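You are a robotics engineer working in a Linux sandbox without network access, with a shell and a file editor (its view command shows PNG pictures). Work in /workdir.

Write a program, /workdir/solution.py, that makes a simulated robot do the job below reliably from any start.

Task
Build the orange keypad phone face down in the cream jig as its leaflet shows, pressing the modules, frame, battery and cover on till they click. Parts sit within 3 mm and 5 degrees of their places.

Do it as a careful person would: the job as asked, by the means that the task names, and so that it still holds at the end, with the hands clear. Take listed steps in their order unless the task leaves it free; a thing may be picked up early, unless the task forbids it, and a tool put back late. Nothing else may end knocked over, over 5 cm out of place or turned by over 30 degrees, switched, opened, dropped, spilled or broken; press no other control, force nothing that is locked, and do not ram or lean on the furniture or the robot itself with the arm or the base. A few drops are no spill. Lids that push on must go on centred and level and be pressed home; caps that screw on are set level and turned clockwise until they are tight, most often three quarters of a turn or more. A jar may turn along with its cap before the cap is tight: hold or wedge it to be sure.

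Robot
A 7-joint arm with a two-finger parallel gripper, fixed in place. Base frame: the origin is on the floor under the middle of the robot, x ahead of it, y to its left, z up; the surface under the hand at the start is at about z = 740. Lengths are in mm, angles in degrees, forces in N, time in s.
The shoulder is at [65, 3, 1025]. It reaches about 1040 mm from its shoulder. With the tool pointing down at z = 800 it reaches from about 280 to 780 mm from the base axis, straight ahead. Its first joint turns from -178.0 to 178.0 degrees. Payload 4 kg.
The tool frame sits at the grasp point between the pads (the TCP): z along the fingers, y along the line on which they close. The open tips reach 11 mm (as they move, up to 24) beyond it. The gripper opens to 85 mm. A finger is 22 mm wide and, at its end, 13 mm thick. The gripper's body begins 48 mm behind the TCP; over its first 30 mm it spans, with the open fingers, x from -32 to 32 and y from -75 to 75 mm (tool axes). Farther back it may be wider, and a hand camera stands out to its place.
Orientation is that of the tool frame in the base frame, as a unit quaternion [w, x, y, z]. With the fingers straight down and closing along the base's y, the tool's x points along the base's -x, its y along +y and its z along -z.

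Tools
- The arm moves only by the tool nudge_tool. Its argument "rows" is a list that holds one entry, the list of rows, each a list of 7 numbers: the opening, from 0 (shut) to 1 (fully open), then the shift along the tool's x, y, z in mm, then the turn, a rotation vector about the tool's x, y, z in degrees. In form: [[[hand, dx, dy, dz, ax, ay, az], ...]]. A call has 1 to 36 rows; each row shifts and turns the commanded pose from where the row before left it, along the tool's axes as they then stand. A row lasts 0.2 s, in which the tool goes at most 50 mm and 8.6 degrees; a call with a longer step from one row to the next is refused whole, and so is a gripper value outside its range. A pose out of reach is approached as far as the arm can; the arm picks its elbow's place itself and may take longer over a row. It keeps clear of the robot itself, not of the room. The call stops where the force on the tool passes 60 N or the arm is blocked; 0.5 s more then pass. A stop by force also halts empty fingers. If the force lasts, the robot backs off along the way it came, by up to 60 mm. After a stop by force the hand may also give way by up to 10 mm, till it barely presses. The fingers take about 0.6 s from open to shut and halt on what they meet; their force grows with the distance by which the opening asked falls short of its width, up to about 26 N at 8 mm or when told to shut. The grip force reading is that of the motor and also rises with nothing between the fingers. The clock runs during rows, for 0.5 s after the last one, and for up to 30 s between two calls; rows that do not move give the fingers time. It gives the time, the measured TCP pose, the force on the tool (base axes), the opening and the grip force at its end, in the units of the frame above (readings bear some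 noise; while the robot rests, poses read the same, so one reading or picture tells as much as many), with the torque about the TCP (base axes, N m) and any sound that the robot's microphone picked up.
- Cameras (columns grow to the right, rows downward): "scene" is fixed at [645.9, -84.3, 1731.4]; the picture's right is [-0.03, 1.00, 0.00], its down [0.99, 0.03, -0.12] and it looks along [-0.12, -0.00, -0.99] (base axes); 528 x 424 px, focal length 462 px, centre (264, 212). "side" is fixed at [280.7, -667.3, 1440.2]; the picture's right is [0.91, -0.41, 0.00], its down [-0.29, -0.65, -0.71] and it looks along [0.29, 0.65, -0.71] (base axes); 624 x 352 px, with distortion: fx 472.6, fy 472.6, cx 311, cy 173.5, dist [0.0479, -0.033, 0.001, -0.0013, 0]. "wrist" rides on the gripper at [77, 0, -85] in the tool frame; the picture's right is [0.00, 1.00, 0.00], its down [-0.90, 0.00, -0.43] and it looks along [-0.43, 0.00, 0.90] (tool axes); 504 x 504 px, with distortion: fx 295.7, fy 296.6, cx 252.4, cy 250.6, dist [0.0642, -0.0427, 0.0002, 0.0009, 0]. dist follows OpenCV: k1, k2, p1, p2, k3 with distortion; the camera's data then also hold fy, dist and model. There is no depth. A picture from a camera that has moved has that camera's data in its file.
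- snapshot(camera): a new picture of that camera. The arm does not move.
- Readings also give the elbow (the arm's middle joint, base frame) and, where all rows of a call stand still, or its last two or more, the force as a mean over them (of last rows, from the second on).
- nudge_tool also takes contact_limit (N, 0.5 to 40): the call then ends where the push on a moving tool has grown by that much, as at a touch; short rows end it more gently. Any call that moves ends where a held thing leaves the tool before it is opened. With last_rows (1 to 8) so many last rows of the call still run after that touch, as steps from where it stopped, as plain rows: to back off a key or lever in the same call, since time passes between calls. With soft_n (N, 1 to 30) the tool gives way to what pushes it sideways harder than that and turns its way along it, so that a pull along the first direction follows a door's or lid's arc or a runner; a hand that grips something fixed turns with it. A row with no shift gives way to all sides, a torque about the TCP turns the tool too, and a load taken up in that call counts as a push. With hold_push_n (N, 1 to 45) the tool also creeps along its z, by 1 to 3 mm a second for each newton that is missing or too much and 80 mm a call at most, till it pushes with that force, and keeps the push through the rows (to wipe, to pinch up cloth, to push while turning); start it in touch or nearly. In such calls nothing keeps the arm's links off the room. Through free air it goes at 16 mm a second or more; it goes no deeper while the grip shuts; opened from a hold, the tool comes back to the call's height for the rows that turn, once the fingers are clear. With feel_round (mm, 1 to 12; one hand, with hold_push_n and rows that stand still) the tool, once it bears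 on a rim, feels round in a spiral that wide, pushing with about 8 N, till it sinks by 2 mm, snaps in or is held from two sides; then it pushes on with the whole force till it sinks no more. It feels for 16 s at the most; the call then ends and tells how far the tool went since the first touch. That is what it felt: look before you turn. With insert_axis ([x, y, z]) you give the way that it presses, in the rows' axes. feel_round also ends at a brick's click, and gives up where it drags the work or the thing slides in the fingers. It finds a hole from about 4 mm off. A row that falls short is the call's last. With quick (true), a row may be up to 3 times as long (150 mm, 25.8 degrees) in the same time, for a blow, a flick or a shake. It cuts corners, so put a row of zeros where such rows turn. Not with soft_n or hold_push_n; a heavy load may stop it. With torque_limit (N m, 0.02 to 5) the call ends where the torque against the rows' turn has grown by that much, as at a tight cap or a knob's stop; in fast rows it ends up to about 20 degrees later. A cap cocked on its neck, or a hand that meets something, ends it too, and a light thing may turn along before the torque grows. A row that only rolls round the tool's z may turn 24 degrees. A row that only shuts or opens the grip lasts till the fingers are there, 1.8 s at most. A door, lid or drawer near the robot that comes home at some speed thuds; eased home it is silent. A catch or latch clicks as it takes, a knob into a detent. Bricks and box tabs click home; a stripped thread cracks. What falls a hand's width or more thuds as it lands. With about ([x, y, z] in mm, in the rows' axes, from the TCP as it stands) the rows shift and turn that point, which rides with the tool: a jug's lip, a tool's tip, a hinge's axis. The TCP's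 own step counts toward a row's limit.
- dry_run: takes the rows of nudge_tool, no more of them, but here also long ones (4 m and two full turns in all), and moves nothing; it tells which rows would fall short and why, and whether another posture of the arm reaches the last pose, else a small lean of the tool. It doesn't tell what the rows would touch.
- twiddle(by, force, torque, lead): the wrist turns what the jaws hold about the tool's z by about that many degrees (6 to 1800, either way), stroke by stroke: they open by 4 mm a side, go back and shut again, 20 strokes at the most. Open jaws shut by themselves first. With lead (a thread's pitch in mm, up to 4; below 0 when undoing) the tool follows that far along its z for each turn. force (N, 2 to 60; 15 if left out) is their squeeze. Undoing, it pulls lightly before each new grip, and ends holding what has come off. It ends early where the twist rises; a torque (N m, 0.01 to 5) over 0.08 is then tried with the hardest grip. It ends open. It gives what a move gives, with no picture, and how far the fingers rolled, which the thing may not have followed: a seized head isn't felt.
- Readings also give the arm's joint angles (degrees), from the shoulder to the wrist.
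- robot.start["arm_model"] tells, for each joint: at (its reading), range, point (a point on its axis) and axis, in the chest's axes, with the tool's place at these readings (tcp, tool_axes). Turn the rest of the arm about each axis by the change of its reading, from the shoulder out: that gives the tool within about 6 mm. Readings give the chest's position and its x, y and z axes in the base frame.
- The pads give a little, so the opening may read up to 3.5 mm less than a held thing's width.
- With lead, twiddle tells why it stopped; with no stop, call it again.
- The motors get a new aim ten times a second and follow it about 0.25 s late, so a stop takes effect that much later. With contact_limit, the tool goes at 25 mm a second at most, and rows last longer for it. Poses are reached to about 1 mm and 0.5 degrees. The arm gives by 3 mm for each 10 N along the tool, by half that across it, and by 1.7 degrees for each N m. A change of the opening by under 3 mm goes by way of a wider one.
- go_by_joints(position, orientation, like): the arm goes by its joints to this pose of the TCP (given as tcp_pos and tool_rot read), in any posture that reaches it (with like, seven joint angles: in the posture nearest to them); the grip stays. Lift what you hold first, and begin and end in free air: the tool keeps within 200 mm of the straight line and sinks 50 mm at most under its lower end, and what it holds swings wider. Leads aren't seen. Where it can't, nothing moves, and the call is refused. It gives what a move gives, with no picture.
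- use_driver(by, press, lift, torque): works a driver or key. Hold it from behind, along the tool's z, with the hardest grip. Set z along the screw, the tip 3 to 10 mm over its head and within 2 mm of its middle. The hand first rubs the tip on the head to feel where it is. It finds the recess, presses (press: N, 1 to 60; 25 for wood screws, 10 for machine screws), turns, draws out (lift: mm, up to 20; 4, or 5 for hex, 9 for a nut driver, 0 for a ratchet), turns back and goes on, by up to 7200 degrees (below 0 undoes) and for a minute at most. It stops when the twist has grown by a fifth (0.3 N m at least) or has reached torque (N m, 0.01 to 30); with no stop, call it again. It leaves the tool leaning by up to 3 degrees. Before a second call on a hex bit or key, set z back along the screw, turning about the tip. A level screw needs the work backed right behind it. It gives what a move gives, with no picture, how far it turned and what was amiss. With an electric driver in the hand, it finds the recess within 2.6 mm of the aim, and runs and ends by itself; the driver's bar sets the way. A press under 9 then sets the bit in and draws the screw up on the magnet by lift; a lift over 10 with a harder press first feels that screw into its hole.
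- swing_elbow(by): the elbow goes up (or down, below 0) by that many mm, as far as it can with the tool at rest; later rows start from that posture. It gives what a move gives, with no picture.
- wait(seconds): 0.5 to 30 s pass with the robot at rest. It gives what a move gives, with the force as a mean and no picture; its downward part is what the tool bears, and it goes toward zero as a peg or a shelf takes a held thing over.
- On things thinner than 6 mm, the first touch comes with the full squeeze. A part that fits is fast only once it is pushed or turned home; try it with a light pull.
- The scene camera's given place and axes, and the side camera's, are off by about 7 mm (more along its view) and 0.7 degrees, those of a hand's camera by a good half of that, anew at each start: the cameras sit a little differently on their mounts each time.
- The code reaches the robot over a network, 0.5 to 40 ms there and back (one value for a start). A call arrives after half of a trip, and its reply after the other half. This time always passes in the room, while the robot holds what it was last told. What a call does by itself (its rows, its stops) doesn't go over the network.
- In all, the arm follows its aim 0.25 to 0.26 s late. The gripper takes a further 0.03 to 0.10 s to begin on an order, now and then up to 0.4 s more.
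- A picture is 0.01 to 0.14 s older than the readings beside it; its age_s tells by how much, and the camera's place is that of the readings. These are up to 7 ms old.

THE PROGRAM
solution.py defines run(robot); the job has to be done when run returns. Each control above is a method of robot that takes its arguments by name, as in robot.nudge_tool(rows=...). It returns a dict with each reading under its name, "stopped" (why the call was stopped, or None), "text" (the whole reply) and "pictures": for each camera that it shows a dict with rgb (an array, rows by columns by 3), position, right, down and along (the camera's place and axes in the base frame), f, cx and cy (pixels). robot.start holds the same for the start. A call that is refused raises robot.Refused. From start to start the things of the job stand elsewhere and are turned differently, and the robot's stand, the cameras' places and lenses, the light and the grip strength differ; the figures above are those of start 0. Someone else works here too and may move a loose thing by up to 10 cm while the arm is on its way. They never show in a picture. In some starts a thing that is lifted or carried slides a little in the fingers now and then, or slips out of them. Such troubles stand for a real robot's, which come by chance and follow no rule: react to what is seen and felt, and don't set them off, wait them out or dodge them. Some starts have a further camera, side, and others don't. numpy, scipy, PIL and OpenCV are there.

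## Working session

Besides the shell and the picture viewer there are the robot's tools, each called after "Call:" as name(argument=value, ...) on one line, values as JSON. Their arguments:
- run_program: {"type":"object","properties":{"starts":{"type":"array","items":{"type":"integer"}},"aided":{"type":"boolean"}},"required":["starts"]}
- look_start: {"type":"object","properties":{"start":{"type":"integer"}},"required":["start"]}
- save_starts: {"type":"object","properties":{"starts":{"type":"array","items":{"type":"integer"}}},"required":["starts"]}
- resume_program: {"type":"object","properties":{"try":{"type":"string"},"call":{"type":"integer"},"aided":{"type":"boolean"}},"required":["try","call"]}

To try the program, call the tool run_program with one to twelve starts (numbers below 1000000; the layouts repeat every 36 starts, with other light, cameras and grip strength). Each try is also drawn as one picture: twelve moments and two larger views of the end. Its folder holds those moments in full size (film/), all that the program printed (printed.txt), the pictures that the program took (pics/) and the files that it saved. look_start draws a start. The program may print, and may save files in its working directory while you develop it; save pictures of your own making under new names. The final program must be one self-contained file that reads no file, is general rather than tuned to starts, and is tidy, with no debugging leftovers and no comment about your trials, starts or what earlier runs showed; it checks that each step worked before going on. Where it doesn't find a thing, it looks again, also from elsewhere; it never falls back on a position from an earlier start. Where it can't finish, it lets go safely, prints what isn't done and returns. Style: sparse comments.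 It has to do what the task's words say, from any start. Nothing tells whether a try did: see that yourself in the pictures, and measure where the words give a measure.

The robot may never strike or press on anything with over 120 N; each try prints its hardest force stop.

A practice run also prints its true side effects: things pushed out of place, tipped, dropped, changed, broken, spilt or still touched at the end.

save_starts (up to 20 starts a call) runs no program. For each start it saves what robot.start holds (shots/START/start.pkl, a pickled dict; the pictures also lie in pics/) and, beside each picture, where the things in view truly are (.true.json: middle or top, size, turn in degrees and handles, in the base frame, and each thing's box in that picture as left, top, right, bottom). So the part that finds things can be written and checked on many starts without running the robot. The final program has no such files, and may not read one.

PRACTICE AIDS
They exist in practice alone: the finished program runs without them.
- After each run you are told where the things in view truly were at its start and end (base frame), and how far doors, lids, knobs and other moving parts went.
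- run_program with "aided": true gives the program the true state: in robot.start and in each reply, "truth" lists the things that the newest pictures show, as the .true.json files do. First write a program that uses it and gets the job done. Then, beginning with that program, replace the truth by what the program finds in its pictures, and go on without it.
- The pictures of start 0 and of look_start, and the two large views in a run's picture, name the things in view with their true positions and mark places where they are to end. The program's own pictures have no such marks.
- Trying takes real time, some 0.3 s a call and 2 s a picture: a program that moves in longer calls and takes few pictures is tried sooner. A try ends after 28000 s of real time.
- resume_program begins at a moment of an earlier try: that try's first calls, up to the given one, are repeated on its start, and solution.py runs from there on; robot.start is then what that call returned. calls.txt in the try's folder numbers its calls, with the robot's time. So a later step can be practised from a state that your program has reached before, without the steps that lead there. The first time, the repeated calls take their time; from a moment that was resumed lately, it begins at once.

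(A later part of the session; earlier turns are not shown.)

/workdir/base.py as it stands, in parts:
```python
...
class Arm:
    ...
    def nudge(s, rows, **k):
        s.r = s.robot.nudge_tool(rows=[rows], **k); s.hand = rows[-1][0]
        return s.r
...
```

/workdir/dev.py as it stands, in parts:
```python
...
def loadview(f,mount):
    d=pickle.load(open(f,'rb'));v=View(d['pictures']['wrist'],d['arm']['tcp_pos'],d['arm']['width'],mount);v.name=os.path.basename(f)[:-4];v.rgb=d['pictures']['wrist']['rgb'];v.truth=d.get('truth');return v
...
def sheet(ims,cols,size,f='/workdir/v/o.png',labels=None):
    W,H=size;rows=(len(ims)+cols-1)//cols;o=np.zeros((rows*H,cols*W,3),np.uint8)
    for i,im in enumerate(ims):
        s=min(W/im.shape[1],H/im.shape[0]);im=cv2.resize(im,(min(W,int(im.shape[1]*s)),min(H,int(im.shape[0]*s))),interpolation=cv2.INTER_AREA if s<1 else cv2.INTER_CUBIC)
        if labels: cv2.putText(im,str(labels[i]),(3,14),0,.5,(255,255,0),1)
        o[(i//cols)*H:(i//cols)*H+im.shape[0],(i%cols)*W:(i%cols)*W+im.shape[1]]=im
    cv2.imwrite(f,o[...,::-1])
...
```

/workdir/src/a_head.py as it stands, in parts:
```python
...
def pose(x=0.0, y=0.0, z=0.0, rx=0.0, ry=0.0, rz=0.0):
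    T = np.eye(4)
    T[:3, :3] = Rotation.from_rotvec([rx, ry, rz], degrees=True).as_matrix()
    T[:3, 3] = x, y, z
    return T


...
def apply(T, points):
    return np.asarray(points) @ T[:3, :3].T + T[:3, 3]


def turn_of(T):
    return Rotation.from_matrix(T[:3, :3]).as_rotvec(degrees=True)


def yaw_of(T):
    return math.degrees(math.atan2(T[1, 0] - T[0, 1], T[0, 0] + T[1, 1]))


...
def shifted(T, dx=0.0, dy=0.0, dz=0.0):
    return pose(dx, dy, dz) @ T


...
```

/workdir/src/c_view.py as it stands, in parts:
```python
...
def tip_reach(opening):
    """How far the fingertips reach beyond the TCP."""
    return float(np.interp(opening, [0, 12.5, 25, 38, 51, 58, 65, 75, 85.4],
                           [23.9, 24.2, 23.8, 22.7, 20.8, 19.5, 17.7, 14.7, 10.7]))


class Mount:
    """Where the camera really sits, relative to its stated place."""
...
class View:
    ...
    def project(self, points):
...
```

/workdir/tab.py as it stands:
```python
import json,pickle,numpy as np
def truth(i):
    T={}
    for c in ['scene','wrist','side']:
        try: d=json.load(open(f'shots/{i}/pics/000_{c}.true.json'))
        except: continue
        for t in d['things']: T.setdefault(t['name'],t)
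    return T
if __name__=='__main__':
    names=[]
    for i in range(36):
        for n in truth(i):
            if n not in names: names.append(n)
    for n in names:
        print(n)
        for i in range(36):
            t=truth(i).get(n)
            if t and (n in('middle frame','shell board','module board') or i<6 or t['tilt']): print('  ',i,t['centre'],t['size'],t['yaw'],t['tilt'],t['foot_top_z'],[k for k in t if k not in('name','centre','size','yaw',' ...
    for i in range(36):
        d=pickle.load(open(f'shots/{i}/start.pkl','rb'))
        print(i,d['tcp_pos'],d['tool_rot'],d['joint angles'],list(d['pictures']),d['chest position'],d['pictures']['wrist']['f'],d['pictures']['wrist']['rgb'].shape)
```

```bash
cd /workdir; python3 - <<'EOF'
import pickle,numpy as np
L=pickle.load(open('runs/008_start1/log.pkl','rb'))
e=np.array([p-c for n,c,p in L if n=='jig']);e-=e.mean(0);print(e.std(0))
for k in (1,2,3,5,10):print(k,[round(np.corrcoef(e[k:,i],e[:-k,i])[0,1],2) for i in range(3)])
EOF
grep -E "^jig" runs/008_start1/printed.txt | sed 's/.*\] \[\([^]]*\)\] None/\1/' | sort | uniq -c | sort -rn | head -12; grep roll runs/006_start1/printed.txt | cut -c1-90; grep "^soft" runs/008_start1/printed.txt
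cat > solution.py <<'EOF'
EOF
sed -n '1,/^def run/p' base.py > solution.py; cat >> solution.py <<'EOF'
def run(robot):
    a = Arm(robot)
    a.r = robot.go_by_joints(position=[560, 70, 900], orientation=[0, 1, 0, 0], like=[5, 35, 0, 80, 0, 65, -5])
    R0 = np.diag([1., -1, -1])
    def do(n, rows, h=1, **k):
        p = a.p
        a.nudge([[h, *r] + [0] * (6 - len(r)) for r in rows], **k)
        print(n, (a.p - p).round(1), Rot.from_matrix(R0.T @ a.R).as_rotvec(degrees=True).round(2), a.r['stopped'] or '')
    for i in range(12): do('roll.1', [[0, 0, 0.3, 0, 0, 0.1], [0, 0, -0.3]])
    for i in range(12): do('pitch.1', [[0, 0, 0.3, 0, 0.1, 0], [0, 0, -0.3]])
    do('back', [[0, 0, 0, 0, -1.2, -1.2]])
    for i in range(8): do('softroll.2', [[0, 0, 1, 0, 0, 0.2]], soft_n=30)
    for i in range(4): do('softslant', [[0.3, -0.2, 2]], soft_n=30)
    for i in range(4): do('softslant', [[-0.3, 0.4, 1]] * 2, soft_n=30)
    for i in range(4): do('softlat', [[0.6, 0, 0]], soft_n=30)
    for i in range(4): do('softlat', [[0, 0.3, 0]], soft_n=30)
    for i in range(4): do('push', [[0.3, 0, 0]], hold_push_n=1)
    for i in range(4): do('push', [[0, 0.3, 0]], hold_push_n=1)
    for i in range(4): do('pushroll', [[0, 0, 0, 0, 0, -0.2]], hold_push_n=1)
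    for i in range(3): do('push0', [[0, 0, 0]], hold_push_n=1)
    for i in range(3): do('push0_5', [[0, 0, 0]], hold_push_n=5)
    for i in range(4): do('softopen', [[0, 0, 0]], 0.5 + 0.1 * (i % 2), soft_n=30)
    for i in range(4): do('open', [[0, 0, 0]], 0.5 + 0.1 * (i % 2))
    for i in range(4): do('cl', [[0, 0, 0.5]] * 4, 0.6, contact_limit=2)
EOF
```

```text
[0.4939946  0.54018474 0.52433916]
1 [np.float64(0.37), np.float64(0.41), np.float64(0.38)]
2 [np.float64(0.13), np.float64(0.11), np.float64(0.12)]
3 [np.float64(0.15), np.float64(-0.11), np.float64(0.05)]
5 [np.float64(0.02), np.float64(-0.1), np.float64(-0.08)]
10 [np.float64(-0.01), np.float64(-0.07), np.float64(-0.06)]
    148 -0.001, 1.0, 0.001, 0.0
      2 -0.001, 1.0, 0.0, 0.0
roll 48.6 [520.4, 70.4, 830.7] [0.001, 1.0, 0.001, 0.0] [-0.4, -0.7, 0.3] 85.4 None [2.6, 
roll 49.4 [520.4, 70.5, 829.8] [0.001, 1.0, -0.003, 0.0] [0.4, -0.1, -0.2] 85.4 None [2.7,
roll 50.1 [520.5, 70.5, 829.9] [0.001, 1.0, -0.003, 0.0] [0.9, -0.6, -0.4] 85.4 None [2.7,
roll 50.8 [520.5, 70.6, 829.9] [0.001, 1.0, -0.008, 0.0] [-0.1, 0.1, -0.5] 85.4 None [2.8,
roll 51.5 [520.6, 70.5, 830.0] [0.001, 1.0, -0.008, 0.0] [0.0, -1.0, 0.8] 85.4 None [2.8, 
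roll 52.2 [520.6, 70.5, 829.9] [0.001, 1.0, -0.008, 0.0] [-0.5, -0.3, -0.2] 85.4 None [2.8
roll 52.9 [520.6, 70.5, 829.9] [0.001, 1.0, -0.008, 0.0] [0.4, -0.2, -0.4] 85.4 None [2.8,
roll 53.6 [519.6, 70.1, 829.8] [0.001, 1.0, -0.004, 0.0] [1.2, 0.6, -0.6] 85.4 None [2.6, 
roll 54.4 [519.9, 70.2, 829.9] [0.001, 1.0, -0.004, 0.0] [-0.2, 0.2, -0.1] 85.4 None [2.6,
roll 55.1 [519.9, 70.1, 829.9] [0.001, 1.0, 0.001, 0.0] [-0.9, 0.3, 0.5] 85.4 None [2.5, 3
soft 261.4 [-6.64 -0.01  2.78] [566.1  69.7 850.2] [-0.001, 1.0, 0.001, 0.0] None
soft 262.1 [-6.24  0.39  2.78] [566.8  70.1 850.2] [-0.001, 1.0, 0.001, 0.0] None
soft 262.9 [-6.54  0.39  2.78] [566.8  70.1 850.2] [-0.001, 1.0, 0.001, 0.0] None
soft 263.6 [-6.84  0.39  2.78] [566.8  70.1 850.2] [-0.001, 1.0, 0.001, 0.0] None
soft 264.3 [-6.04  0.99  2.98] [567.9  70.7 850.4] [-0.001, 1.0, 0.001, 0.0] None
soft 265.0 [-6.44  0.89  2.78] [567.8  70.6 850.2] [-0.001, 1.0, 0.001, 0.0] None
soft 265.7 [-6.64  0.89  2.88] [567.9  70.6 850.3] [-0.001, 1.0, 0.001, 0.0] None
soft 266.4 [-6.94  0.89  2.88] [567.9  70.6 850.3] [-0.001, 1.0, 0.001, 0.0] None
soft 267.1 [-6.34  0.89  2.88] [568.8  70.6 850.3] [-0.001, 1.0, 0.001, 0.0] None
soft 267.9 [-6.74  0.79  2.88] [568.7  70.5 850.3] [-0.001, 1.0, 0.001, 0.0] None
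```

Call:
run_program(starts=[1], aided=true)

```text
start 1: the program ran to its end; ended at 75 s after 80 calls; force stops 0; side effects: none; picture: runs/011_start1/film.png
truly, at the start (base frame, mm): front housing middle [535.0, 276.0, 757.0], turned -84.0 degrees; rubber keypad middle [484.0, -48.0, 755.0], turned -90.0 degrees; display module middle [480.0, -128.0, 754.0], turned -97.0 degrees; earpiece middle [620.0, -40.0, 754.0], turned -88.0 degrees; main board middle [544.0, 187.0, 754.0], turned -86.0 degrees; round loudspeaker middle [559.0, -52.0, 755.0], turned -93.0 degrees; camera block middle [647.0, -96.0, 756.0], turned -87.0 degrees; torch lamp middle [645.0, -148.0, 756.0], turned -93.0 degrees; buzzer motor middle [670.0, -42.0, 755.0], turned -98.0 degrees; middle frame middle [694.0, 292.0, 759.0], turned -84.0 degrees; block battery middle [565.0, -132.0, 757.0], turned -89.0 degrees; battery cover middle [703.0, 203.0, 754.0], turned -84.0 degrees; module board middle [577.0, -93.0, 746.0], turned -93.0 degrees; shell board middle [619.0, 240.0, 746.0], turned -84.0 degrees
truly, at the end (base frame, mm): front housing middle [535.0, 276.0, 757.0], turned -84.0 degrees; rubber keypad middle [484.0, -48.0, 755.0], turned -90.0 degrees; display module middle [480.0, -128.0, 754.0], turned -97.0 degrees; earpiece middle [620.0, -40.0, 754.0], turned -88.0 degrees; main board middle [544.0, 187.0, 754.0], turned -86.0 degrees; round loudspeaker middle [559.0, -52.0, 755.0], turned -93.0 degrees; camera block middle [647.0, -96.0, 756.0], turned -87.0 degrees; torch lamp middle [645.0, -148.0, 756.0], turned -93.0 degrees; buzzer motor middle [670.0, -42.0, 755.0], turned -98.0 degrees; middle frame middle [694.0, 292.0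, 759.0], turned -84.0 degrees; block battery middle [565.0, -132.0, 757.0], turned -89.0 degrees; battery cover middle [703.0, 203.0, 754.0], turned -84.0 degrees; module board middle [577.0, -93.0, 746.0], turned -93.0 degrees; shell board middle [619.0, 240.0, 746.0], turned -84.0 degrees; keypad phone leaflet middle [928.0, 73.0, 873.0], turned -91.0 degrees; power bank sleeve middle [685.0, 445.0, 781.0], turned -87.0 degrees
.1 [0.  0.  0.1] [-0.11  0.57  1.03] 
pitch.1 [-0.7 -0.5  0.9] [0.   1.15 1.03] 
pitch.1 [ 0.8  1.  -0.1] [0.   1.15 1.03] 
pitch.1 [ 0.2 -0.7  0.9] [0.   1.15 1.03] 
back [ 0.4  0.2 -0.7] [ 0.23  0.   -0.11] 
softroll.2 [-0.1 -0.3 -0.9] [0.23 0.   0.  ] 
softroll.2 [-0.1  0.3 -1.2] [0.23 0.   0.46] 
softroll.2 [-0.1 -0.2 -1.2] [0.23 0.   0.46] 
softroll.2 [-0.2  0.  -1. ] [0.23 0.   0.46] 
softroll.2 [-0.1  0.1 -0.1] [0.23 0.   1.03] 
softroll.2 [ 0.1  0.  -1.2] [0.23 0.   1.03] 
softroll.2 [-0.1 -0.1 -0.9] [0.23 0.   1.49] 
softroll.2 [ 0.2  0.2 -1.1] [0.23 0.   1.49] 
softslant [ 0.  -0.3 -2.8] [ 0.23 -0.11  1.49] 
softslant [ 0.1  0.1 -2.1] [ 0.23 -0.11  1.49] 
softslant [ 1.1  0.6 -1.2] [ 0.23 -0.11  1.49] 
softslant [-0.3  0.1 -2.4] [ 0.23 -0.11  1.49] 
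softslant [-0.6 -0.5 -1.1] [0.23 0.   1.49] 
softslant [ 0.2 -0.9 -2.8] [0.23 0.   1.49] 
softslant [-1.6 -1.5 -1.6] [0.23 0.   1.49] 
softslant [-0.6 -0.3 -2.6] [ 0.23 -0.11  1.49] 
softlat [1.2 0.6 0.3] [0.23 0.   1.49] 
softlat [ 0.2 -1.1  0.1] [0.23 0.   1.49] 
softlat [1.1 0.5 0. ] [0.23 0.   1.49] 
softlat [-0.1  0.  -0.1] [0.23 0.   1.49] 
softlat [0. 0. 0.] [0.23 0.   1.49] 
softlat [ 0.4 -1.   0. ] [0.23 0.   1.49] 
softlat [-0.1 -0.1 -0.2] [0.23 0.   1.49] 
softlat [0. 0. 0.] [0.23 0.   1.49] 
push [0.  0.  0.1] [0.23 0.   1.49] 
push [ 0.   0.1 -1. ] [0.23 0.   1.49] 
push [1.  0.3 0. ] [0.23 0.   1.49] 
push [ 0.3 -1.1  0. ] [0.23 0.   1.49] 
push [-0.1  0.2 -1.2] [0.23 0.   1.49] 
push [0.1 0.  0.1] [0.23 0.   1.49] 
push [ 0.  -0.1 -1. ] [0.23 0.   1.49] 
push [ 0.4 -0.9  0.2] [0.23 0.   1.49] 
pushroll [-0.1  0.1  0. ] [0.23 0.   1.49] 
pushroll [-0.1 -0.1 -1.5] [0.23 0.   1.49] 
pushroll [0. 0. 0.] [0.23 0.   1.03] 
pushroll [-0.1  0.1 -1. ] [ 0.23 -0.11  1.03] 
push0 [0.  0.  0.1] [0.23 0.   1.03] 
push0 [0.1 0.  0.1] [0.23 0.   1.03] 
push0 [ 0.  -0.1 -1.1] [ 0.23 -0.11  1.03] 
push0_5 [-0.3  0.1 -2.2] [ 0.23 -0.11  1.03] 
push0_5 [ 0.  -0.1 -2.2] [ 0.23 -0.11  1.03] 
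push0_5 [-0.1  0.1 -2.2] [ 0.23 -0.11  1.03] 
softopen [0.  0.  0.1] [ 0.23 -0.11  1.03] 
softopen [0. 0. 0.] [ 0.23 -0.11  1.03] 
softopen [0. 0. 0.] [ 0.23 -0.11  1.03] 
softopen [0. 0. 0.] [ 0.23 -0.11  1.03] 
open [0. 0. 0.] [ 0.23 -0.11  1.03] 
open [0. 0. 0.] [ 0.23 -0.11  1.03] 
open [0. 0. 0.] [ 0.23 -0.11  1.03] 
open [0. 0. 0.] [ 0.23 -0.11  1.03] 
cl [ 0.3 -0.1 -1.2] [ 0.23 -0.11  1.03] 
cl [-0.1  0.2 -2.4] [ 0.23 -0.11  1.03] 
cl [-0.8 -0.6 -2. ] [ 0.23 -0.11  1.03] 
cl [ 0.9  0.5 -2.3] [ 0.23 -0.11  1.03]
```

```bash
cd /workdir; python3 - <<'EOF'
from tab import *
for i in range(0,36,2):
    T=truth(i);b=T['module board']['yaw']
    print(i,b,[int(T[n]['yaw']-b) if n in T else None for n in ['round loudspeaker','torch lamp','camera block','buzzer motor','earpiece','rubber keypad','display module','block battery']],[int(np.hypot(T[n]['centre'][0]-60,T[n]['centre'][1])) for n in ['torch lamp','camera block','buzzer motor','earpiece','battery cover'] if n in T])
EOF
python3 -c "
import cv2
im=cv2.imread('/workdir/start0/pics/000_side.png');print(im.shape)
"; ls v pics | head -80
```

```text
0 -94.0 [0, 0, 6, -5, 5, 3, -4, 4] [671, 649, 650, 602, 620]
2 -84.0 [0, 0, 6, -5, 5, 3, -4, 4] [742, 727, 736, 686, 703]
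4 -91.0 [0, 0, 6, -5, 5, 3, -4, 4] [665, 641, 639, 592, 593]
6 -91.0 [0, 0, 6, -5, 5, 3, -4, 4] [573, 554, 556, 508, 615]
(352, 624, 3)
pics:

v:
a.png
b.png
c.png
m.png
m0.png
m1.png
m2.png
ma.png
mb.png
md.png
o.png
s.png
w.pngTraceback (most recent call last):
  File "<stdin>", line 3, in <module>
KeyError: 'module board'
```

```bash
cd /workdir; python3 - <<'EOF'
from dev import *
m=Mount();m.error=pose(-0.45,4.91,-0.12,-0.5,-0.415,0.133)
ims=[]
for n in ['jigA_0','fing_45','fing_15','fing_0']:
    v=loadview('runs/010_start1/%s.pkl'%n,m)
    im=(255*(v.rgb/255.)**.6).astype(np.uint8);s=4
    im=cv2.resize(im,None,fx=s,fy=s,interpolation=cv2.INTER_CUBIC)
    h,t=v.opening/2,tip_reach(v.opening)
    for sg in (-1,1):
        for th,c in ((7,(0,255,255)),(13,(255,0,255))):
            p=np.array([[11,sg*h,t],[11,sg*(h+th),t],[-11,sg*(h+th),t],[-11,sg*h,t]])
            uv=(v.project(apply(v.tool,p))+.5)*s-.5
            for q in uv: cv2.circle(im,(int(q[0]),int(q[1])),3,c,-1)
    ims.append(im[260*s:420*s,(60 if n=='jigA_0' else 130)*s:(290 if n=='jigA_0' else 360)*s])
sheet(ims,2,(920,640))
EOF
```

```text
(no output)
```

View /workdir/v/o.png

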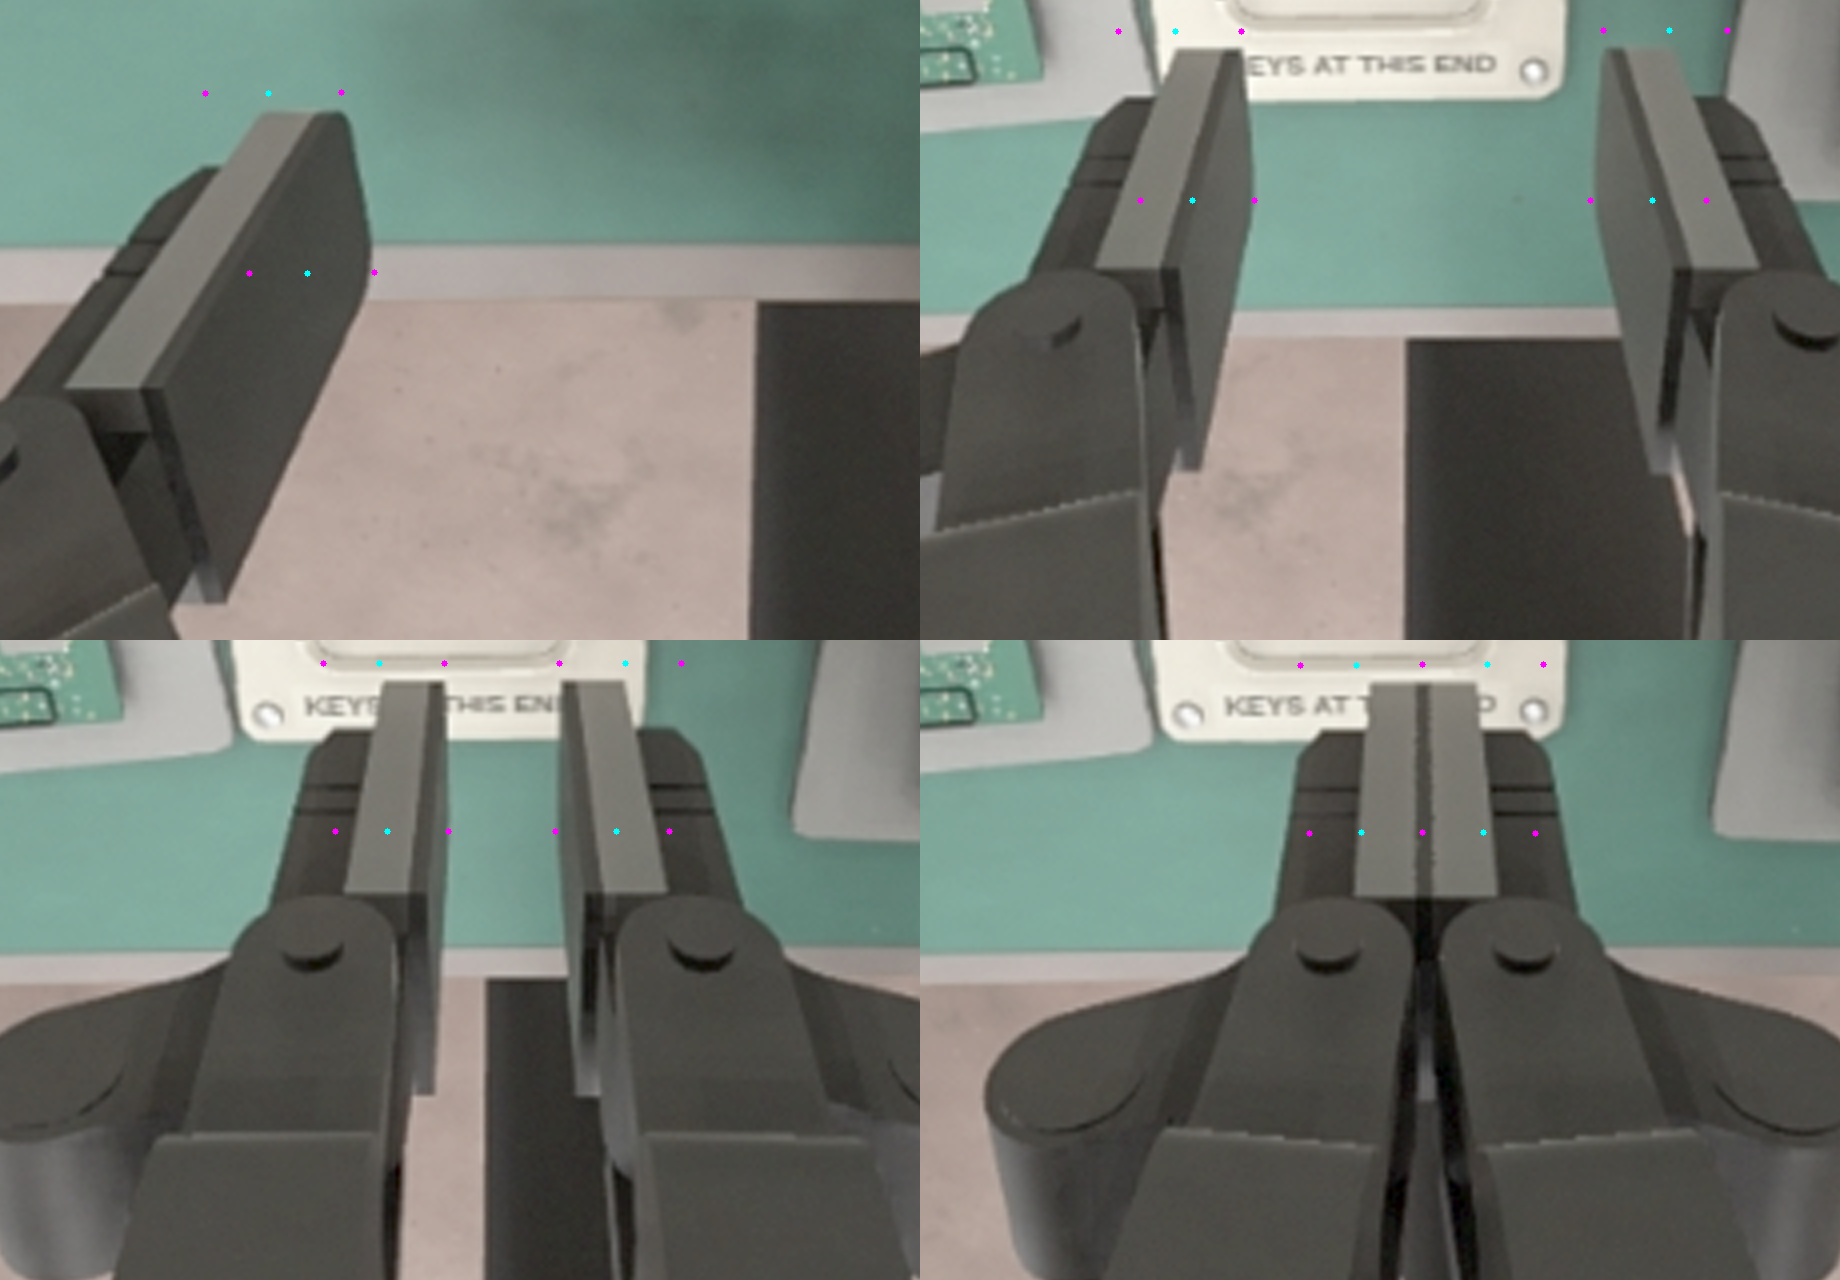

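```bash
cd /workdir; cat > src/d_arm.py <<'EOF'


# ---------------------------------------------------------------- the arm

DOWNWARD = pose(rx=180)
STILL = (0, 0, 0, 0, 0, 0)
JIGGLE = [(0, 0, -0.3, 0, 0, 0), (0, 0, 0.3, 0, 0, 0)]


def between(A, B, share):
    step = inv(A) @ B
    return A @ pose(*step[:3, 3] * share, *turn_of(step) * share)


def hand_for(opening):
    return float(np.interp(opening, [0, 12.5, 24.9, 38.2, 51.2, 64.7, 85.4], [0, 0.15, 0.3, 0.45, 0.6, 0.75, 1]))


class Arm:
    """Keeps track of the commanded pose (aim), which the rows add to, beside the measured one."""

    def __init__(self, robot):
        self.robot, self.hand, self.clicks = robot, 1.0, 0
        self.read(robot.start)
        self.aim = self.pose.copy()

    def read(self, reply):
        w, x, y, z = reply["tool_rot"]
        self.pose = pose(*reply["tcp_pos"])
        self.pose[:3, :3] = Rotation.from_quat([x, y, z, w]).as_matrix()
        self.reply, self.opening, self.stopped = reply, reply["width"], reply.get("stopped")
        self.force = np.array(reply.get("mean force", reply["wrist_force"]))
        self.clicks += "click" in reply.get("text", "")

    def nudge(self, steps, **options):
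        for first in range(0, len(steps), 36):
            rows = [[self.hand, *map(float, step)] for step in steps[first:first + 36]]
            self.read(self.robot.nudge_tool(rows=[rows], **options))
            for row in rows:
                self.aim = self.aim @ pose(*row[1:])
            if self.stopped or "hold_push_n" in options:
                self.aim = self.pose.copy()
            if self.stopped:
                return

    def steps(self, start, target, pace=35):
        """Rows along a straight line that start and end gently."""
        whole = inv(start) @ target
        length = max(np.linalg.norm(whole[:3, 3]), np.linalg.norm(turn_of(whole)) * 35 / 8, 1e-6)
        steps, done, stride, here = [], 0.0, 2.0, start
        while done < length - 1e-9:
            stride = min(pace, 2.5 * stride, 0.5 * (length - done) + 0.4, length - done)
            done += stride
            there = between(start, target, done / length)
            step, here = inv(here) @ there, there
            steps.append((*step[:3, 3], *turn_of(step)))
        return steps

    def move(self, *targets, pace=35, **options):
        starts = (self.aim, *targets)
        self.nudge([s for a, b in zip(starts, targets) for s in self.steps(a, b, pace)], **options)
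        return not self.stopped

    def rise(self, height, **options):
        self.move(shifted(self.aim, dz=height), **options)

    def settle(self, target, tolerance, tries=40):
        """Small moves land a little differently each time: repeat them till one lands close enough."""
        tolerance = np.array(tolerance, float)
        for k in range(tries):
            error = apply(inv(target), self.pose[:3, 3])
            if np.linalg.norm(error / tolerance) < 1 + (k / tries * 1.3) ** 3:
                return True
            self.aim[:3, 3] += (self.pose[:3, 3] - self.aim[:3, 3]) / min(k + 2, 6)
            if k < 2:
                self.aim[:3, :3] = between(self.aim, self.pose, 0.7)[:3, :3]
            self.nudge(self.steps(self.aim, target) + JIGGLE)
            if self.stopped:
                break
        return False

    def set_opening(self, opening):
        self.hand = hand_for(opening)
        self.nudge([STILL] * 2)

    def push(self, force, rows, **options):
        self.nudge([STILL] * rows, hold_push_n=force, **options)
        return float(-self.force @ self.pose[:3, 2])

    @property
    def tips(self):
        """Height of the fingertips."""
        return self.pose[2, 3] + self.pose[2, 2] * tip_reach(self.opening)
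EOF
cat > mk.py <<'EOF'
import glob,sys
s=''.join(open(f).read() for f in sorted(glob.glob('/workdir/src/[a-y]_*.py')))
for f in sys.argv[1:]: s+='\n\n'+open(f).read()
open('/workdir/solution.py','w').write(s);compile(s,'s','exec');print(len(s.splitlines()),'lines')
EOF
cat > x1.py <<'EOF'
import pickle
NAMES={'front housing':'housing','rubber keypad':'keypad','display module':'display','earpiece':'earpiece','main board':'board','round loudspeaker':'speaker','camera block':'camera','torch lamp':'lamp','buzzer motor':'buzzer','middle frame':'frame','block battery':'battery','battery cover':'cover'}
np.set_printoptions(precision=2,suppress=True,linewidth=160)
def S(T): return '(%.2f %.2f %.2f | %.2f %.2f %.2f)'%(*T[:3,3],*turn_of(pose(rz=-yaw_of(T))@T)[:2],yaw_of(T))
# name: seat, turn of the grip, offset of the grip, tip height, click
PARTS={
 'housing':((0,0,0),0,(0,0),1.0,0),
 'keypad':((0,-31.7,0),0,(0,0),4.0,0),
 'display':((0,22.7,2),0,(0,0),2.0,0),
 'earpiece':((0,54.5,2),90,(0,0),2.0,0),
 'board':((0,0,6),0,(0,0),-0.6,0),
 'speaker':((0,26.6,7.2),0,(0,0),2.0,1),
 'camera':((-10.5,50.1,7.2),0,(0,2),2.6,1),
 'lamp':((10.5,50.1,7.2),90,(3,0),5.0,1),
 'buzzer':((0,-52.8,7.2),0,(0,0),2.0,1),
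 'frame':((0,0,5),0,(0,0),6.0,1),
 'battery':((0,-17,8.3),0,(0,0),6.0,1),
 'cover':((0,0,17),0,(0,0),1.6,1)}
class X:
    def __init__(s,robot):
        s.robot=robot;s.arm=Arm(robot);s.m=Mount();s.m.error=pose(-0.45,4.91,-0.12,-0.5,-0.415,0.133);s.n=0
        s.P={k:np.array(v) for k,v in PLACES.items()}
        s.arm.hand=hand_for(s.arm.opening)
    def snap(s,name):
        r=s.robot.snapshot(camera='wrist');d=dict(r);d['arm']={k:v for k,v in s.arm.reply.items() if k!='pictures'}
        s.n+=1;pickle.dump(d,open('%02d_%s.pkl'%(s.n,name),'wb'))
        return View(r['pictures']['wrist'],s.arm.pose[:3,3],s.arm.opening,s.m)
    def travel(s,target,z=805):
        a=s.arm;up=a.aim.copy();up[2,3]=max(z,up[2,3]);over=target.copy();over[2,3]=max(z,over[2,3])
        a.move(up,over,target)
    def look(s,name,T,turn=0,slack=LEVEL):
        sh=SHAPES[name];h=max(125,1.15*sh.h+5)
        tool=T@pose(z=sh.top,rz=90+turn)@pose(0.22*h-77,0,h-85)@DOWNWARD
        s.travel(tool);v=s.snap('look_'+name);T,q=fit([v],sh,T,slack,reaches=(8,6,4,3,2,1.5,1.5));return T,q,v
    def st(s,n):
        a=s.arm;print('   ',n,'tips %.2f'%(a.tips-748),a.pose[:2,3],'F',a.force,'tq',a.reply['torque'],'w',a.opening,a.stopped or '',[l for l in a.reply['text'].split('\n') if l.split(':')[0] not in KNOWN])
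    def pick(s,name):
        a=s.arm;sh=SHAPES[name];seat,turn,off,tips,click=PARTS[name];w=sh.h if turn else sh.w
        a.hand=hand_for(w+12)
        T,q,v=s.look(name,s.P[name],turn);print(name,'seen',S(T),round(q,2))
        grip=T@pose(*off,tips+tip_reach(w),rz=90+turn)@DOWNWARD
        a.move(shifted(grip,dz=sh.height+8),grip);a.settle(grip,(0.7,0.4,0.3));v=s.snap('pre_'+name)
        T2,q=fit([v],sh,T);print('    pre',S(inv(T)@T2),round(q,2))
        a.set_opening(0);s.st('shut');H=inv(a.pose)@T
        a.rise(4,soft_n=30,pace=2);a.rise(20);s.st('lifted')
        return H
    def place(s,name,H,phone):
        a=s.arm;sh=SHAPES[name];seat,turn,off,tips,click=PARTS[name];w=sh.h if turn else sh.w
        seat=phone@pose(*seat)
        s.travel(shifted(seat@inv(H),dz=14));v=s.snap('held_'+name)
        T,q=fit([v],sh,v.tool@H);H2=inv(v.tool)@T;print('    held',S(inv(H)@H2),round(q,2))
        T,q=fit([v],sh,T,FREE);print('    held free',S(inv(H)@inv(v.tool)@T),round(q,2))
        H=H2;up={'housing':7,'frame':7,'battery':11,'board':6,'keypad':5}.get(name,4.5)
        tgt=shifted(seat@inv(H),dz=up);a.move(tgt);a.settle(tgt,(0.22,0.22,1.2))
        def rel(n): print('   ',n,S(inv(seat)@a.pose@H),end='');s.st('')
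        rel('hover')
        for i in range(4):
            f=a.push(3,6);rel('push3')
            if f>2:break
        a.push(6,5);rel('push6')
        if click and name!='battery':
            for f in (10,15,22):
                c=a.clicks;a.push(f,8);rel('push%d'%f)
                if a.clicks>c:break
        a.push(1,10);rel('ease')
        s.snap('down_'+name)
        a.set_opening(w+4);s.st('open');a.rise(6,soft_n=30,pace=2);a.rise(15)
        a.hand=1
        T,q,v=s.look(name,seat,0);print('    after',S(inv(seat)@T),round(q,2))
        T2,q=fit([v],sh,T,FREE);print('    after free',S(inv(seat)@T2),round(q,2))
        return T
KNOWN={'clock','tcp_pos','tool_rot','wrist_force','mean force','torque','width','grasp_force','joint angles','elbow',"joints allow a turn about the tool's z of",'chest position','chest axes'}
EOF
python3 - <<'EOF'
import pickle
P=pickle.load(open('/workdir/P1.pkl','rb'))
open('/workdir/x1.py','a').write('PLACES='+repr({k:v.round(5).tolist() for k,v in P.items()})+'\n')
EOF
cat > x2.py <<'EOF'
def run(robot):
    x=X(robot);a=x.arm
    a.read(robot.go_by_joints(position=[520,70,900],orientation=[0,1,0,0],like=[5,35,0,80,0,65,-5]));a.aim=a.pose.copy();a.hand=1
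    jig,q,v=x.look('jig',x.P['jig']);print('jig',S(jig),q)
    phone=jig@pose(z=8)
    for name in ['housing','keypad','display','earpiece','board']:
        H=x.pick(name);T=x.place(name,H,phone)
        if name=='housing': phone=T;print('phone',phone.round(5).tolist())
EOF
python3 mk.py x1.py x2.py
```

```text
493 lines
```

Call:
run_program(starts=[1], aided=true)

```text
start 1: the program ran to its end; ended at 410 s after 308 calls; force stops 0; side effects: none; picture: runs/012_start1/film.png
truly, at the start (base frame, mm): front housing middle [535.0, 276.0, 757.0], turned -84.0 degrees; rubber keypad middle [484.0, -48.0, 755.0], turned -90.0 degrees; display module middle [480.0, -128.0, 754.0], turned -97.0 degrees; earpiece middle [620.0, -40.0, 754.0], turned -88.0 degrees; main board middle [544.0, 187.0, 754.0], turned -86.0 degrees; round loudspeaker middle [559.0, -52.0, 755.0], turned -93.0 degrees; camera block middle [647.0, -96.0, 756.0], turned -87.0 degrees; torch lamp middle [645.0, -148.0, 756.0], turned -93.0 degrees; buzzer motor middle [670.0, -42.0, 755.0], turned -98.0 degrees; middle frame middle [694.0, 292.0, 759.0], turned -84.0 degrees; block battery middle [565.0, -132.0, 757.0], turned -89.0 degrees; battery cover middle [703.0, 203.0, 754.0], turned -84.0 degrees; module board middle [577.0, -93.0, 746.0], turned -93.0 degrees; shell board middle [619.0, 240.0, 746.0], turned -84.0 degrees
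truly, at the end (base frame, mm): front housing middle [565.0, 85.0, 753.0], turned -90.0 degrees; rubber keypad middle [533.0, 85.0, 751.0], turned -90.0 degrees; display module middle [482.0, -115.0, 754.0], turned -97.0 degrees; earpiece middle [619.0, 85.0, 752.0], turned -91.0 degrees; main board middle [545.0, 182.0, 754.0], turned -86.0 degrees; round loudspeaker middle [559.0, -52.0, 755.0], turned -93.0 degrees; camera block middle [647.0, -96.0, 756.0], turned -87.0 degrees; torch lamp middle [645.0, -148.0, 756.0], turned -93.0 degrees; buzzer motor middle [670.0, -42.0, 755.0], turned -98.0 degrees; middle frame middle [694.0, 292.0, 759.0], turned -84.0 degrees; block battery middle [565.0, -132.0, 757.0], turned -89.0 degrees; battery cover middle [703.0, 203.0, 754.0], turned -84.0 degrees; shell board middle [619.0, 240.0, 746.0], turned -84.0 degrees; module board middle [577.0, -93.0, 746.0], turned -93.0 degrees; push button middle [505.0, 455.0, 757.0], turned -90.0 degrees; power bank sleeve middle [685.0, 445.0, 781.0], turned -87.0 degrees
 F [ 0.14 -0.15 -0.08] tq [0.0, -0.01, -0.03] w 8.0  []
    lifted tips 29.11 [619.  -39.9] F [-0.3  1.   0. ] tq [0.03, 0.02, 0.02] w 8.0  []
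    held (-0.56 -0.06 0.00 | 0.00 0.00 0.00) 1.0
    held free (-0.20 -0.09 -0.59 | -0.45 0.83 -0.06) 1.0
    hover (0.26 0.46 3.90 | -0.08 -0.08 0.19)     tips 7.01 [619.7  85.2] F [-0.8  0.1  0.4] tq [0.03, 0.0, -0.03] w 8.0  []
    push3 (0.13 0.89 0.90 | -0.00 -0.00 0.19)     tips 4.01 [620.1  85.3] F [-0.52  0.03  1.57] tq [-0.01, 0.03, 0.02] w 8.0  []
    push3 (0.33 0.49 0.80 | -0.00 -0.00 0.19)     tips 3.91 [619.7  85.1] F [-0.34  0.07  3.45] tq [-0.01, -0.03, 0.01] w 8.0  []
    push6 (0.33 0.69 0.70 | -0.00 -0.00 0.19)     tips 3.81 [619.9  85.1] F [-1.24 -0.3   5.71] tq [-0.03, 0.01, -0.02] w 8.0  []
    ease (0.36 0.66 1.00 | -0.08 -0.08 0.19)     tips 4.11 [619.9  85.1] F [-0.07  0.23  1.64] tq [0.0, 0.0, 0.01] w 8.0  []
    open tips 4.52 [620.1  85.2] F [-0.5   0.46  1.45] tq [-0.03, -0.02, -0.02] w 11.7  []
    after (0.51 -0.23 0.00 | 0.00 0.00 -0.95) 0.77
    after free (0.76 -0.03 -0.27 | 3.55 -3.97 0.13) 0.77
board seen (543.89 187.03 752.00 | 0.00 0.00 -86.09) 0.85
    pre (0.18 0.44 0.00 | 0.00 0.00 -0.04) 0.78
    shut tips 6.10 [544.8 188.1] F [-0.09  0.05  2.36] tq [0.01, 0.03, 0.0] w 0.1 stopped in row 2: the held thing left the tool; the commanded pose is now the measured one ['stopped in row 2: the held thing left the tool; the commanded pose is now the measured one']
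    lifted tips 27.30 [543.1 187.4] F [ 0.3  0.7 -0.8] tq [0.03, 0.03, 0.02] w 0.1  []
    held (-0.52 0.78 0.00 | 0.00 0.00 -0.43) 0.19
    held free (-0.08 0.36 -3.36 | -0.17 -10.09 -0.23) 0.27
    hover (0.15 0.11 5.80 | 0.00 0.00 -0.35)     tips 13.90 [565.1  85.4] F [-0.8  0.2 -0.5] tq [0.0, -0.04, -0.02] w 0.1  []
    push3 (0.54 -0.29 -1.70 | 0.00 0.00 -0.35)     tips 6.40 [564.7  85. ] F [0.03 0.02 0.2 ] tq [-0.07, 0.04, 0.01] w 0.1  []
    push3 (0.54 -0.35 -1.80 | -0.11 -0.00 -0.35)     tips 6.30 [564.7  85. ] F [-0.75 -0.19  2.85] tq [0.01, 0.06, 0.02] w 0.1  []
    push6 (0.54 -0.35 -1.80 | -0.11 -0.00 -0.35)     tips 6.30 [564.7  85. ] F [-1.47 -0.42  5.97] tq [-0.03, 0.08, 0.02] w 0.1  []
    ease (0.54 -0.35 -1.80 | -0.11 -0.00 -0.35)     tips 6.30 [564.7  85. ] F [-0.29 -0.04  1.45] tq [-0.02, 0.01, 0.0] w 0.1  []
    open tips 9.01 [565.   85.4] F [-0.16 -0.54  1.38] tq [-0.01, 0.03, -0.02] w 54.3  []
    after (-0.62 0.12 0.00 | 0.00 0.00 -0.06) 0.29
    after free (-0.12 1.48 2.21 | 0.41 7.57 -0.07) 0.31
```

```bash
cd /workdir; head -52 runs/012_start1/printed.txt | cut -c1-200
```

```text
jig (564.95 84.80 740.00 | 0.00 0.00 -89.97) 0.8763157894736842
housing seen (535.03 276.53 752.00 | 0.00 0.00 -84.39) 0.8
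    pre (0.07 -0.24 0.00 | 0.00 0.00 -0.07) 0.79
    shut tips 5.18 [535.2 276.8] F [ 0.   -0.09  1.68] tq [0.0, 0.03, 0.01] w 56.3  []
    lifted tips 28.08 [534.7 277.3] F [1.1 0.7 0.9] tq [-0.02, -0.01, -0.02] w 56.3  []
    held (-0.12 -0.15 -0.00 | 0.00 -0.00 0.11) 0.69
    held free (-0.15 -0.28 -0.53 | 0.15 0.05 0.11) 0.7
    hover (-0.16 -0.12 6.80 | -0.34 0.01 0.41)     tips 7.98 [565.3  85.1] F [ 0.2  0.3 -0.4] tq [0.0, -0.02, -0.01] w 56.3  []
    push3 (-0.22 -0.50 0.10 | 0.00 -0.10 0.07)     tips 1.28 [564.8  85.2] F [-0.06 -0.46  0.35] tq [0.0, -0.06, -0.03] w 56.3  []
    push3 (-0.22 -0.40 0.00 | 0.00 -0.10 0.07)     tips 1.18 [564.9  85.2] F [-2.24 -2.24  2.3 ] tq [-0.02, -0.12, 0.0] w 56.3  []
    push6 (-0.12 -0.40 0.00 | 0.00 -0.10 0.07)     tips 1.18 [564.9  85.1] F [-2.52 -1.76  5.63] tq [-0.01, 0.02, -0.07] w 56.3  []
    ease (-0.12 -0.44 0.40 | -0.11 -0.10 0.07)     tips 1.58 [564.9  85.1] F [-1.69 -1.43  1.23] tq [-0.04, 0.01, -0.03] w 56.3  []
    open tips 2.36 [565.   85.6] F [-0.02 -0.16 -0.1 ] tq [0.02, 0.0, -0.02] w 59.8  []
    after (-0.26 -0.15 0.00 | 0.00 0.00 0.02) 0.95
    after free (-0.27 -0.22 0.29 | 0.29 -0.11 0.03) 0.98
phone [[0.00096, 1.0, 0.0, 564.79256], [-1.0, 0.00096, 0.0, 85.05909], [0.0, 0.0, 1.0, 748.0], [0.0, 0.0, 0.0, 1.0]]
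keypad seen (484.35 -48.36 752.00 | 0.00 0.00 -89.64) 0.95
    pre (-0.00 0.13 0.00 | 0.00 0.00 0.00) 0.97
    shut tips 8.05 [484.6 -48.5] F [ 0.06 -0.03  0.08] tq [0.03, -0.01, 0.02] w 39.7  []
    lifted tips 31.13 [484.8 -48.5] F [-0.6 -0.2  0.3] tq [-0.01, 0.01, -0.02] w 39.6  []
    held (0.05 -0.20 -0.00 | 0.00 0.00 -0.14) 0.95
    held free (0.24 -0.22 -0.01 | -0.19 -1.93 0.20) 0.94
    hover (-0.15 0.16 4.20 | 0.00 -0.00 0.16)     tips 8.22 [533.7  85.1] F [-0.1  1.  -0.4] tq [-0.04, -0.02, -0.01] w 39.5  []
    push3 (0.05 0.56 0.70 | 0.00 -0.00 0.16)     tips 4.72 [534.1  84.9] F [-0.65 -0.23  1.76] tq [0.01, -0.05, 0.02] w 39.5  []
    push3 (0.05 0.56 0.70 | 0.00 -0.00 0.16)     tips 4.72 [534.1  84.9] F [-0.49  0.01  2.8 ] tq [0.07, 0.04, 0.01] w 39.5  []
    push6 (0.05 0.61 0.60 | 0.11 0.00 0.16)     tips 4.62 [534.1  84.9] F [-1.37 -0.36  5.58] tq [0.04, 0.03, 0.01] w 39.5  []
    ease (0.15 0.56 0.70 | 0.00 -0.00 0.16)     tips 4.72 [534.1  84.8] F [-0.35 -0.21  1.55] tq [0.04, -0.02, -0.04] w 39.5  []
    open tips 4.28 [534.   84.7] F [-0.21 -0.07  0.71] tq [0.01, 0.01, -0.02] w 44.0  []
    after (0.89 0.63 0.00 | 0.00 0.00 0.10) 0.96
    after free (0.89 0.48 -0.45 | -0.94 0.13 0.08) 0.98
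display seen (480.31 -128.35 752.00 | 0.00 0.00 -96.58) 1.0
    pre (0.07 -0.09 0.00 | 0.00 0.00 -0.05) 0.98
    shut tips 8.30 [ 481.9 -129. ] F [-0.51  0.27  7.05] tq [0.05, 0.01, 0.01] w 0.0  []
    lifted tips 28.90 [ 479.7 -128.8] F [-0.1  0.4  0. ] tq [0.05, -0.01, 0.02] w 0.0  []
    held (-1.14 3.15 0.00 | 0.00 -0.00 -0.20) 0.53
    held free (-1.58 3.75 2.20 | -1.97 -0.55 -0.11) 0.56
    hover (-0.23 0.09 3.60 | -0.01 -0.00 0.27)     tips 9.90 [586.1  83.7] F [ 0.   0.  -0.1] tq [-0.04, 0.01, 0.01] w 0.0  []
    push3 (-0.44 0.18 -3.80 | -0.01 -0.00 0.38)     tips 2.50 [586.2  83.9] F [ 0.03  0.08 -0.07] tq [0.0, -0.01, -0.02] w 0.0  []
    push3 (-0.13 0.39 -4.60 | -0.01 -0.00 0.27)     tips 1.70 [586.4  83.6] F [-0.77 -0.07  2.85] tq [-0.01, 0.03, -0.02] w 0.0  []
    push6 (-0.23 0.44 -4.70 | 0.10 -0.00 0.27)     tips 1.60 [586.4  83.7] F [-1.39 -0.18  5.67] tq [0.01, 0.09, 0.03] w 0.0  []
    ease (-0.14 0.24 -4.50 | 0.10 -0.00 0.38)     tips 1.80 [586.2  83.6] F [-0.1  -0.11  1.59] tq [-0.04, 0.01, 0.03] w 0.0  []
    open tips 3.95 [586.4  84.1] F [0.19 0.6  3.04] tq [0.06, 0.06, 0.0] w 43.8  []
    after (0.78 0.12 0.00 | 0.00 0.00 1.58) 0.3
    after free (0.78 -0.37 -2.13 | 1.68 -0.50 -0.18) 0.44
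earpiece seen (619.79 -39.67 752.00 | 0.00 0.00 -87.41) 1.0
    pre (0.05 0.08 0.00 | 0.00 0.00 -0.10) 0.83
    shut tips 5.11 [619.6 -38.8] F [ 0.14 -0.15 -0.08] tq [0.0, -0.01, -0.03] w 8.0  []
    lifted tips 29.11 [619.  -39.9] F [-0.3  1.   0. ] tq [0.03, 0.02, 0.02] w 8.0  []
    held (-0.56 -0.06 0.00 | 0.00 0.00 0.00) 1.0
    held free (-0.20 -0.09 -0.59 | -0.45 0.83 -0.06) 1.0
    hover (0.26 0.46 3.90 | -0.08 -0.08 0.19)     tips 7.01 [619.7  85.2] F [-0.8  0.1  0.4] tq [0.03, 0.0, -0.03] w 8.0  []
    push3 (0.13 0.89 0.90 | -0.00 -0.00 0.19)     tips 4.01 [620.1  85.3] F [-0.52  0.03  1.57] tq [-0.01, 0.03, 0.02] w 8.0  []
```

```bash
cd /workdir; cat > show.py <<'EOF'
from dev import *
import sys
def show(run,pats,cols=4,size=(450,450),crop=None):
    fs=[f for p in pats for f in sorted(glob.glob('runs/%s*/%s.pkl'%(run,p)))]
    ims=[pickle.load(open(f,'rb'))['pictures']['wrist']['rgb'] for f in fs]
    if crop: ims=[i[crop[1]:crop[3],crop[0]:crop[2]] for i in ims]
    sheet(ims,cols,size,labels=[os.path.basename(f)[:-4] for f in fs])
if __name__=='__main__':
    a=sys.argv;show(a[1],a[2].split(','),int(a[3]),(int(a[4]),int(a[4])),eval(a[5]) if len(a)>5 else None)
EOF
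python3 show.py 012 '*pre_*,*down_[hke]*' 4 440 "(92,100,412,420)"
```

```text
(no output)
```

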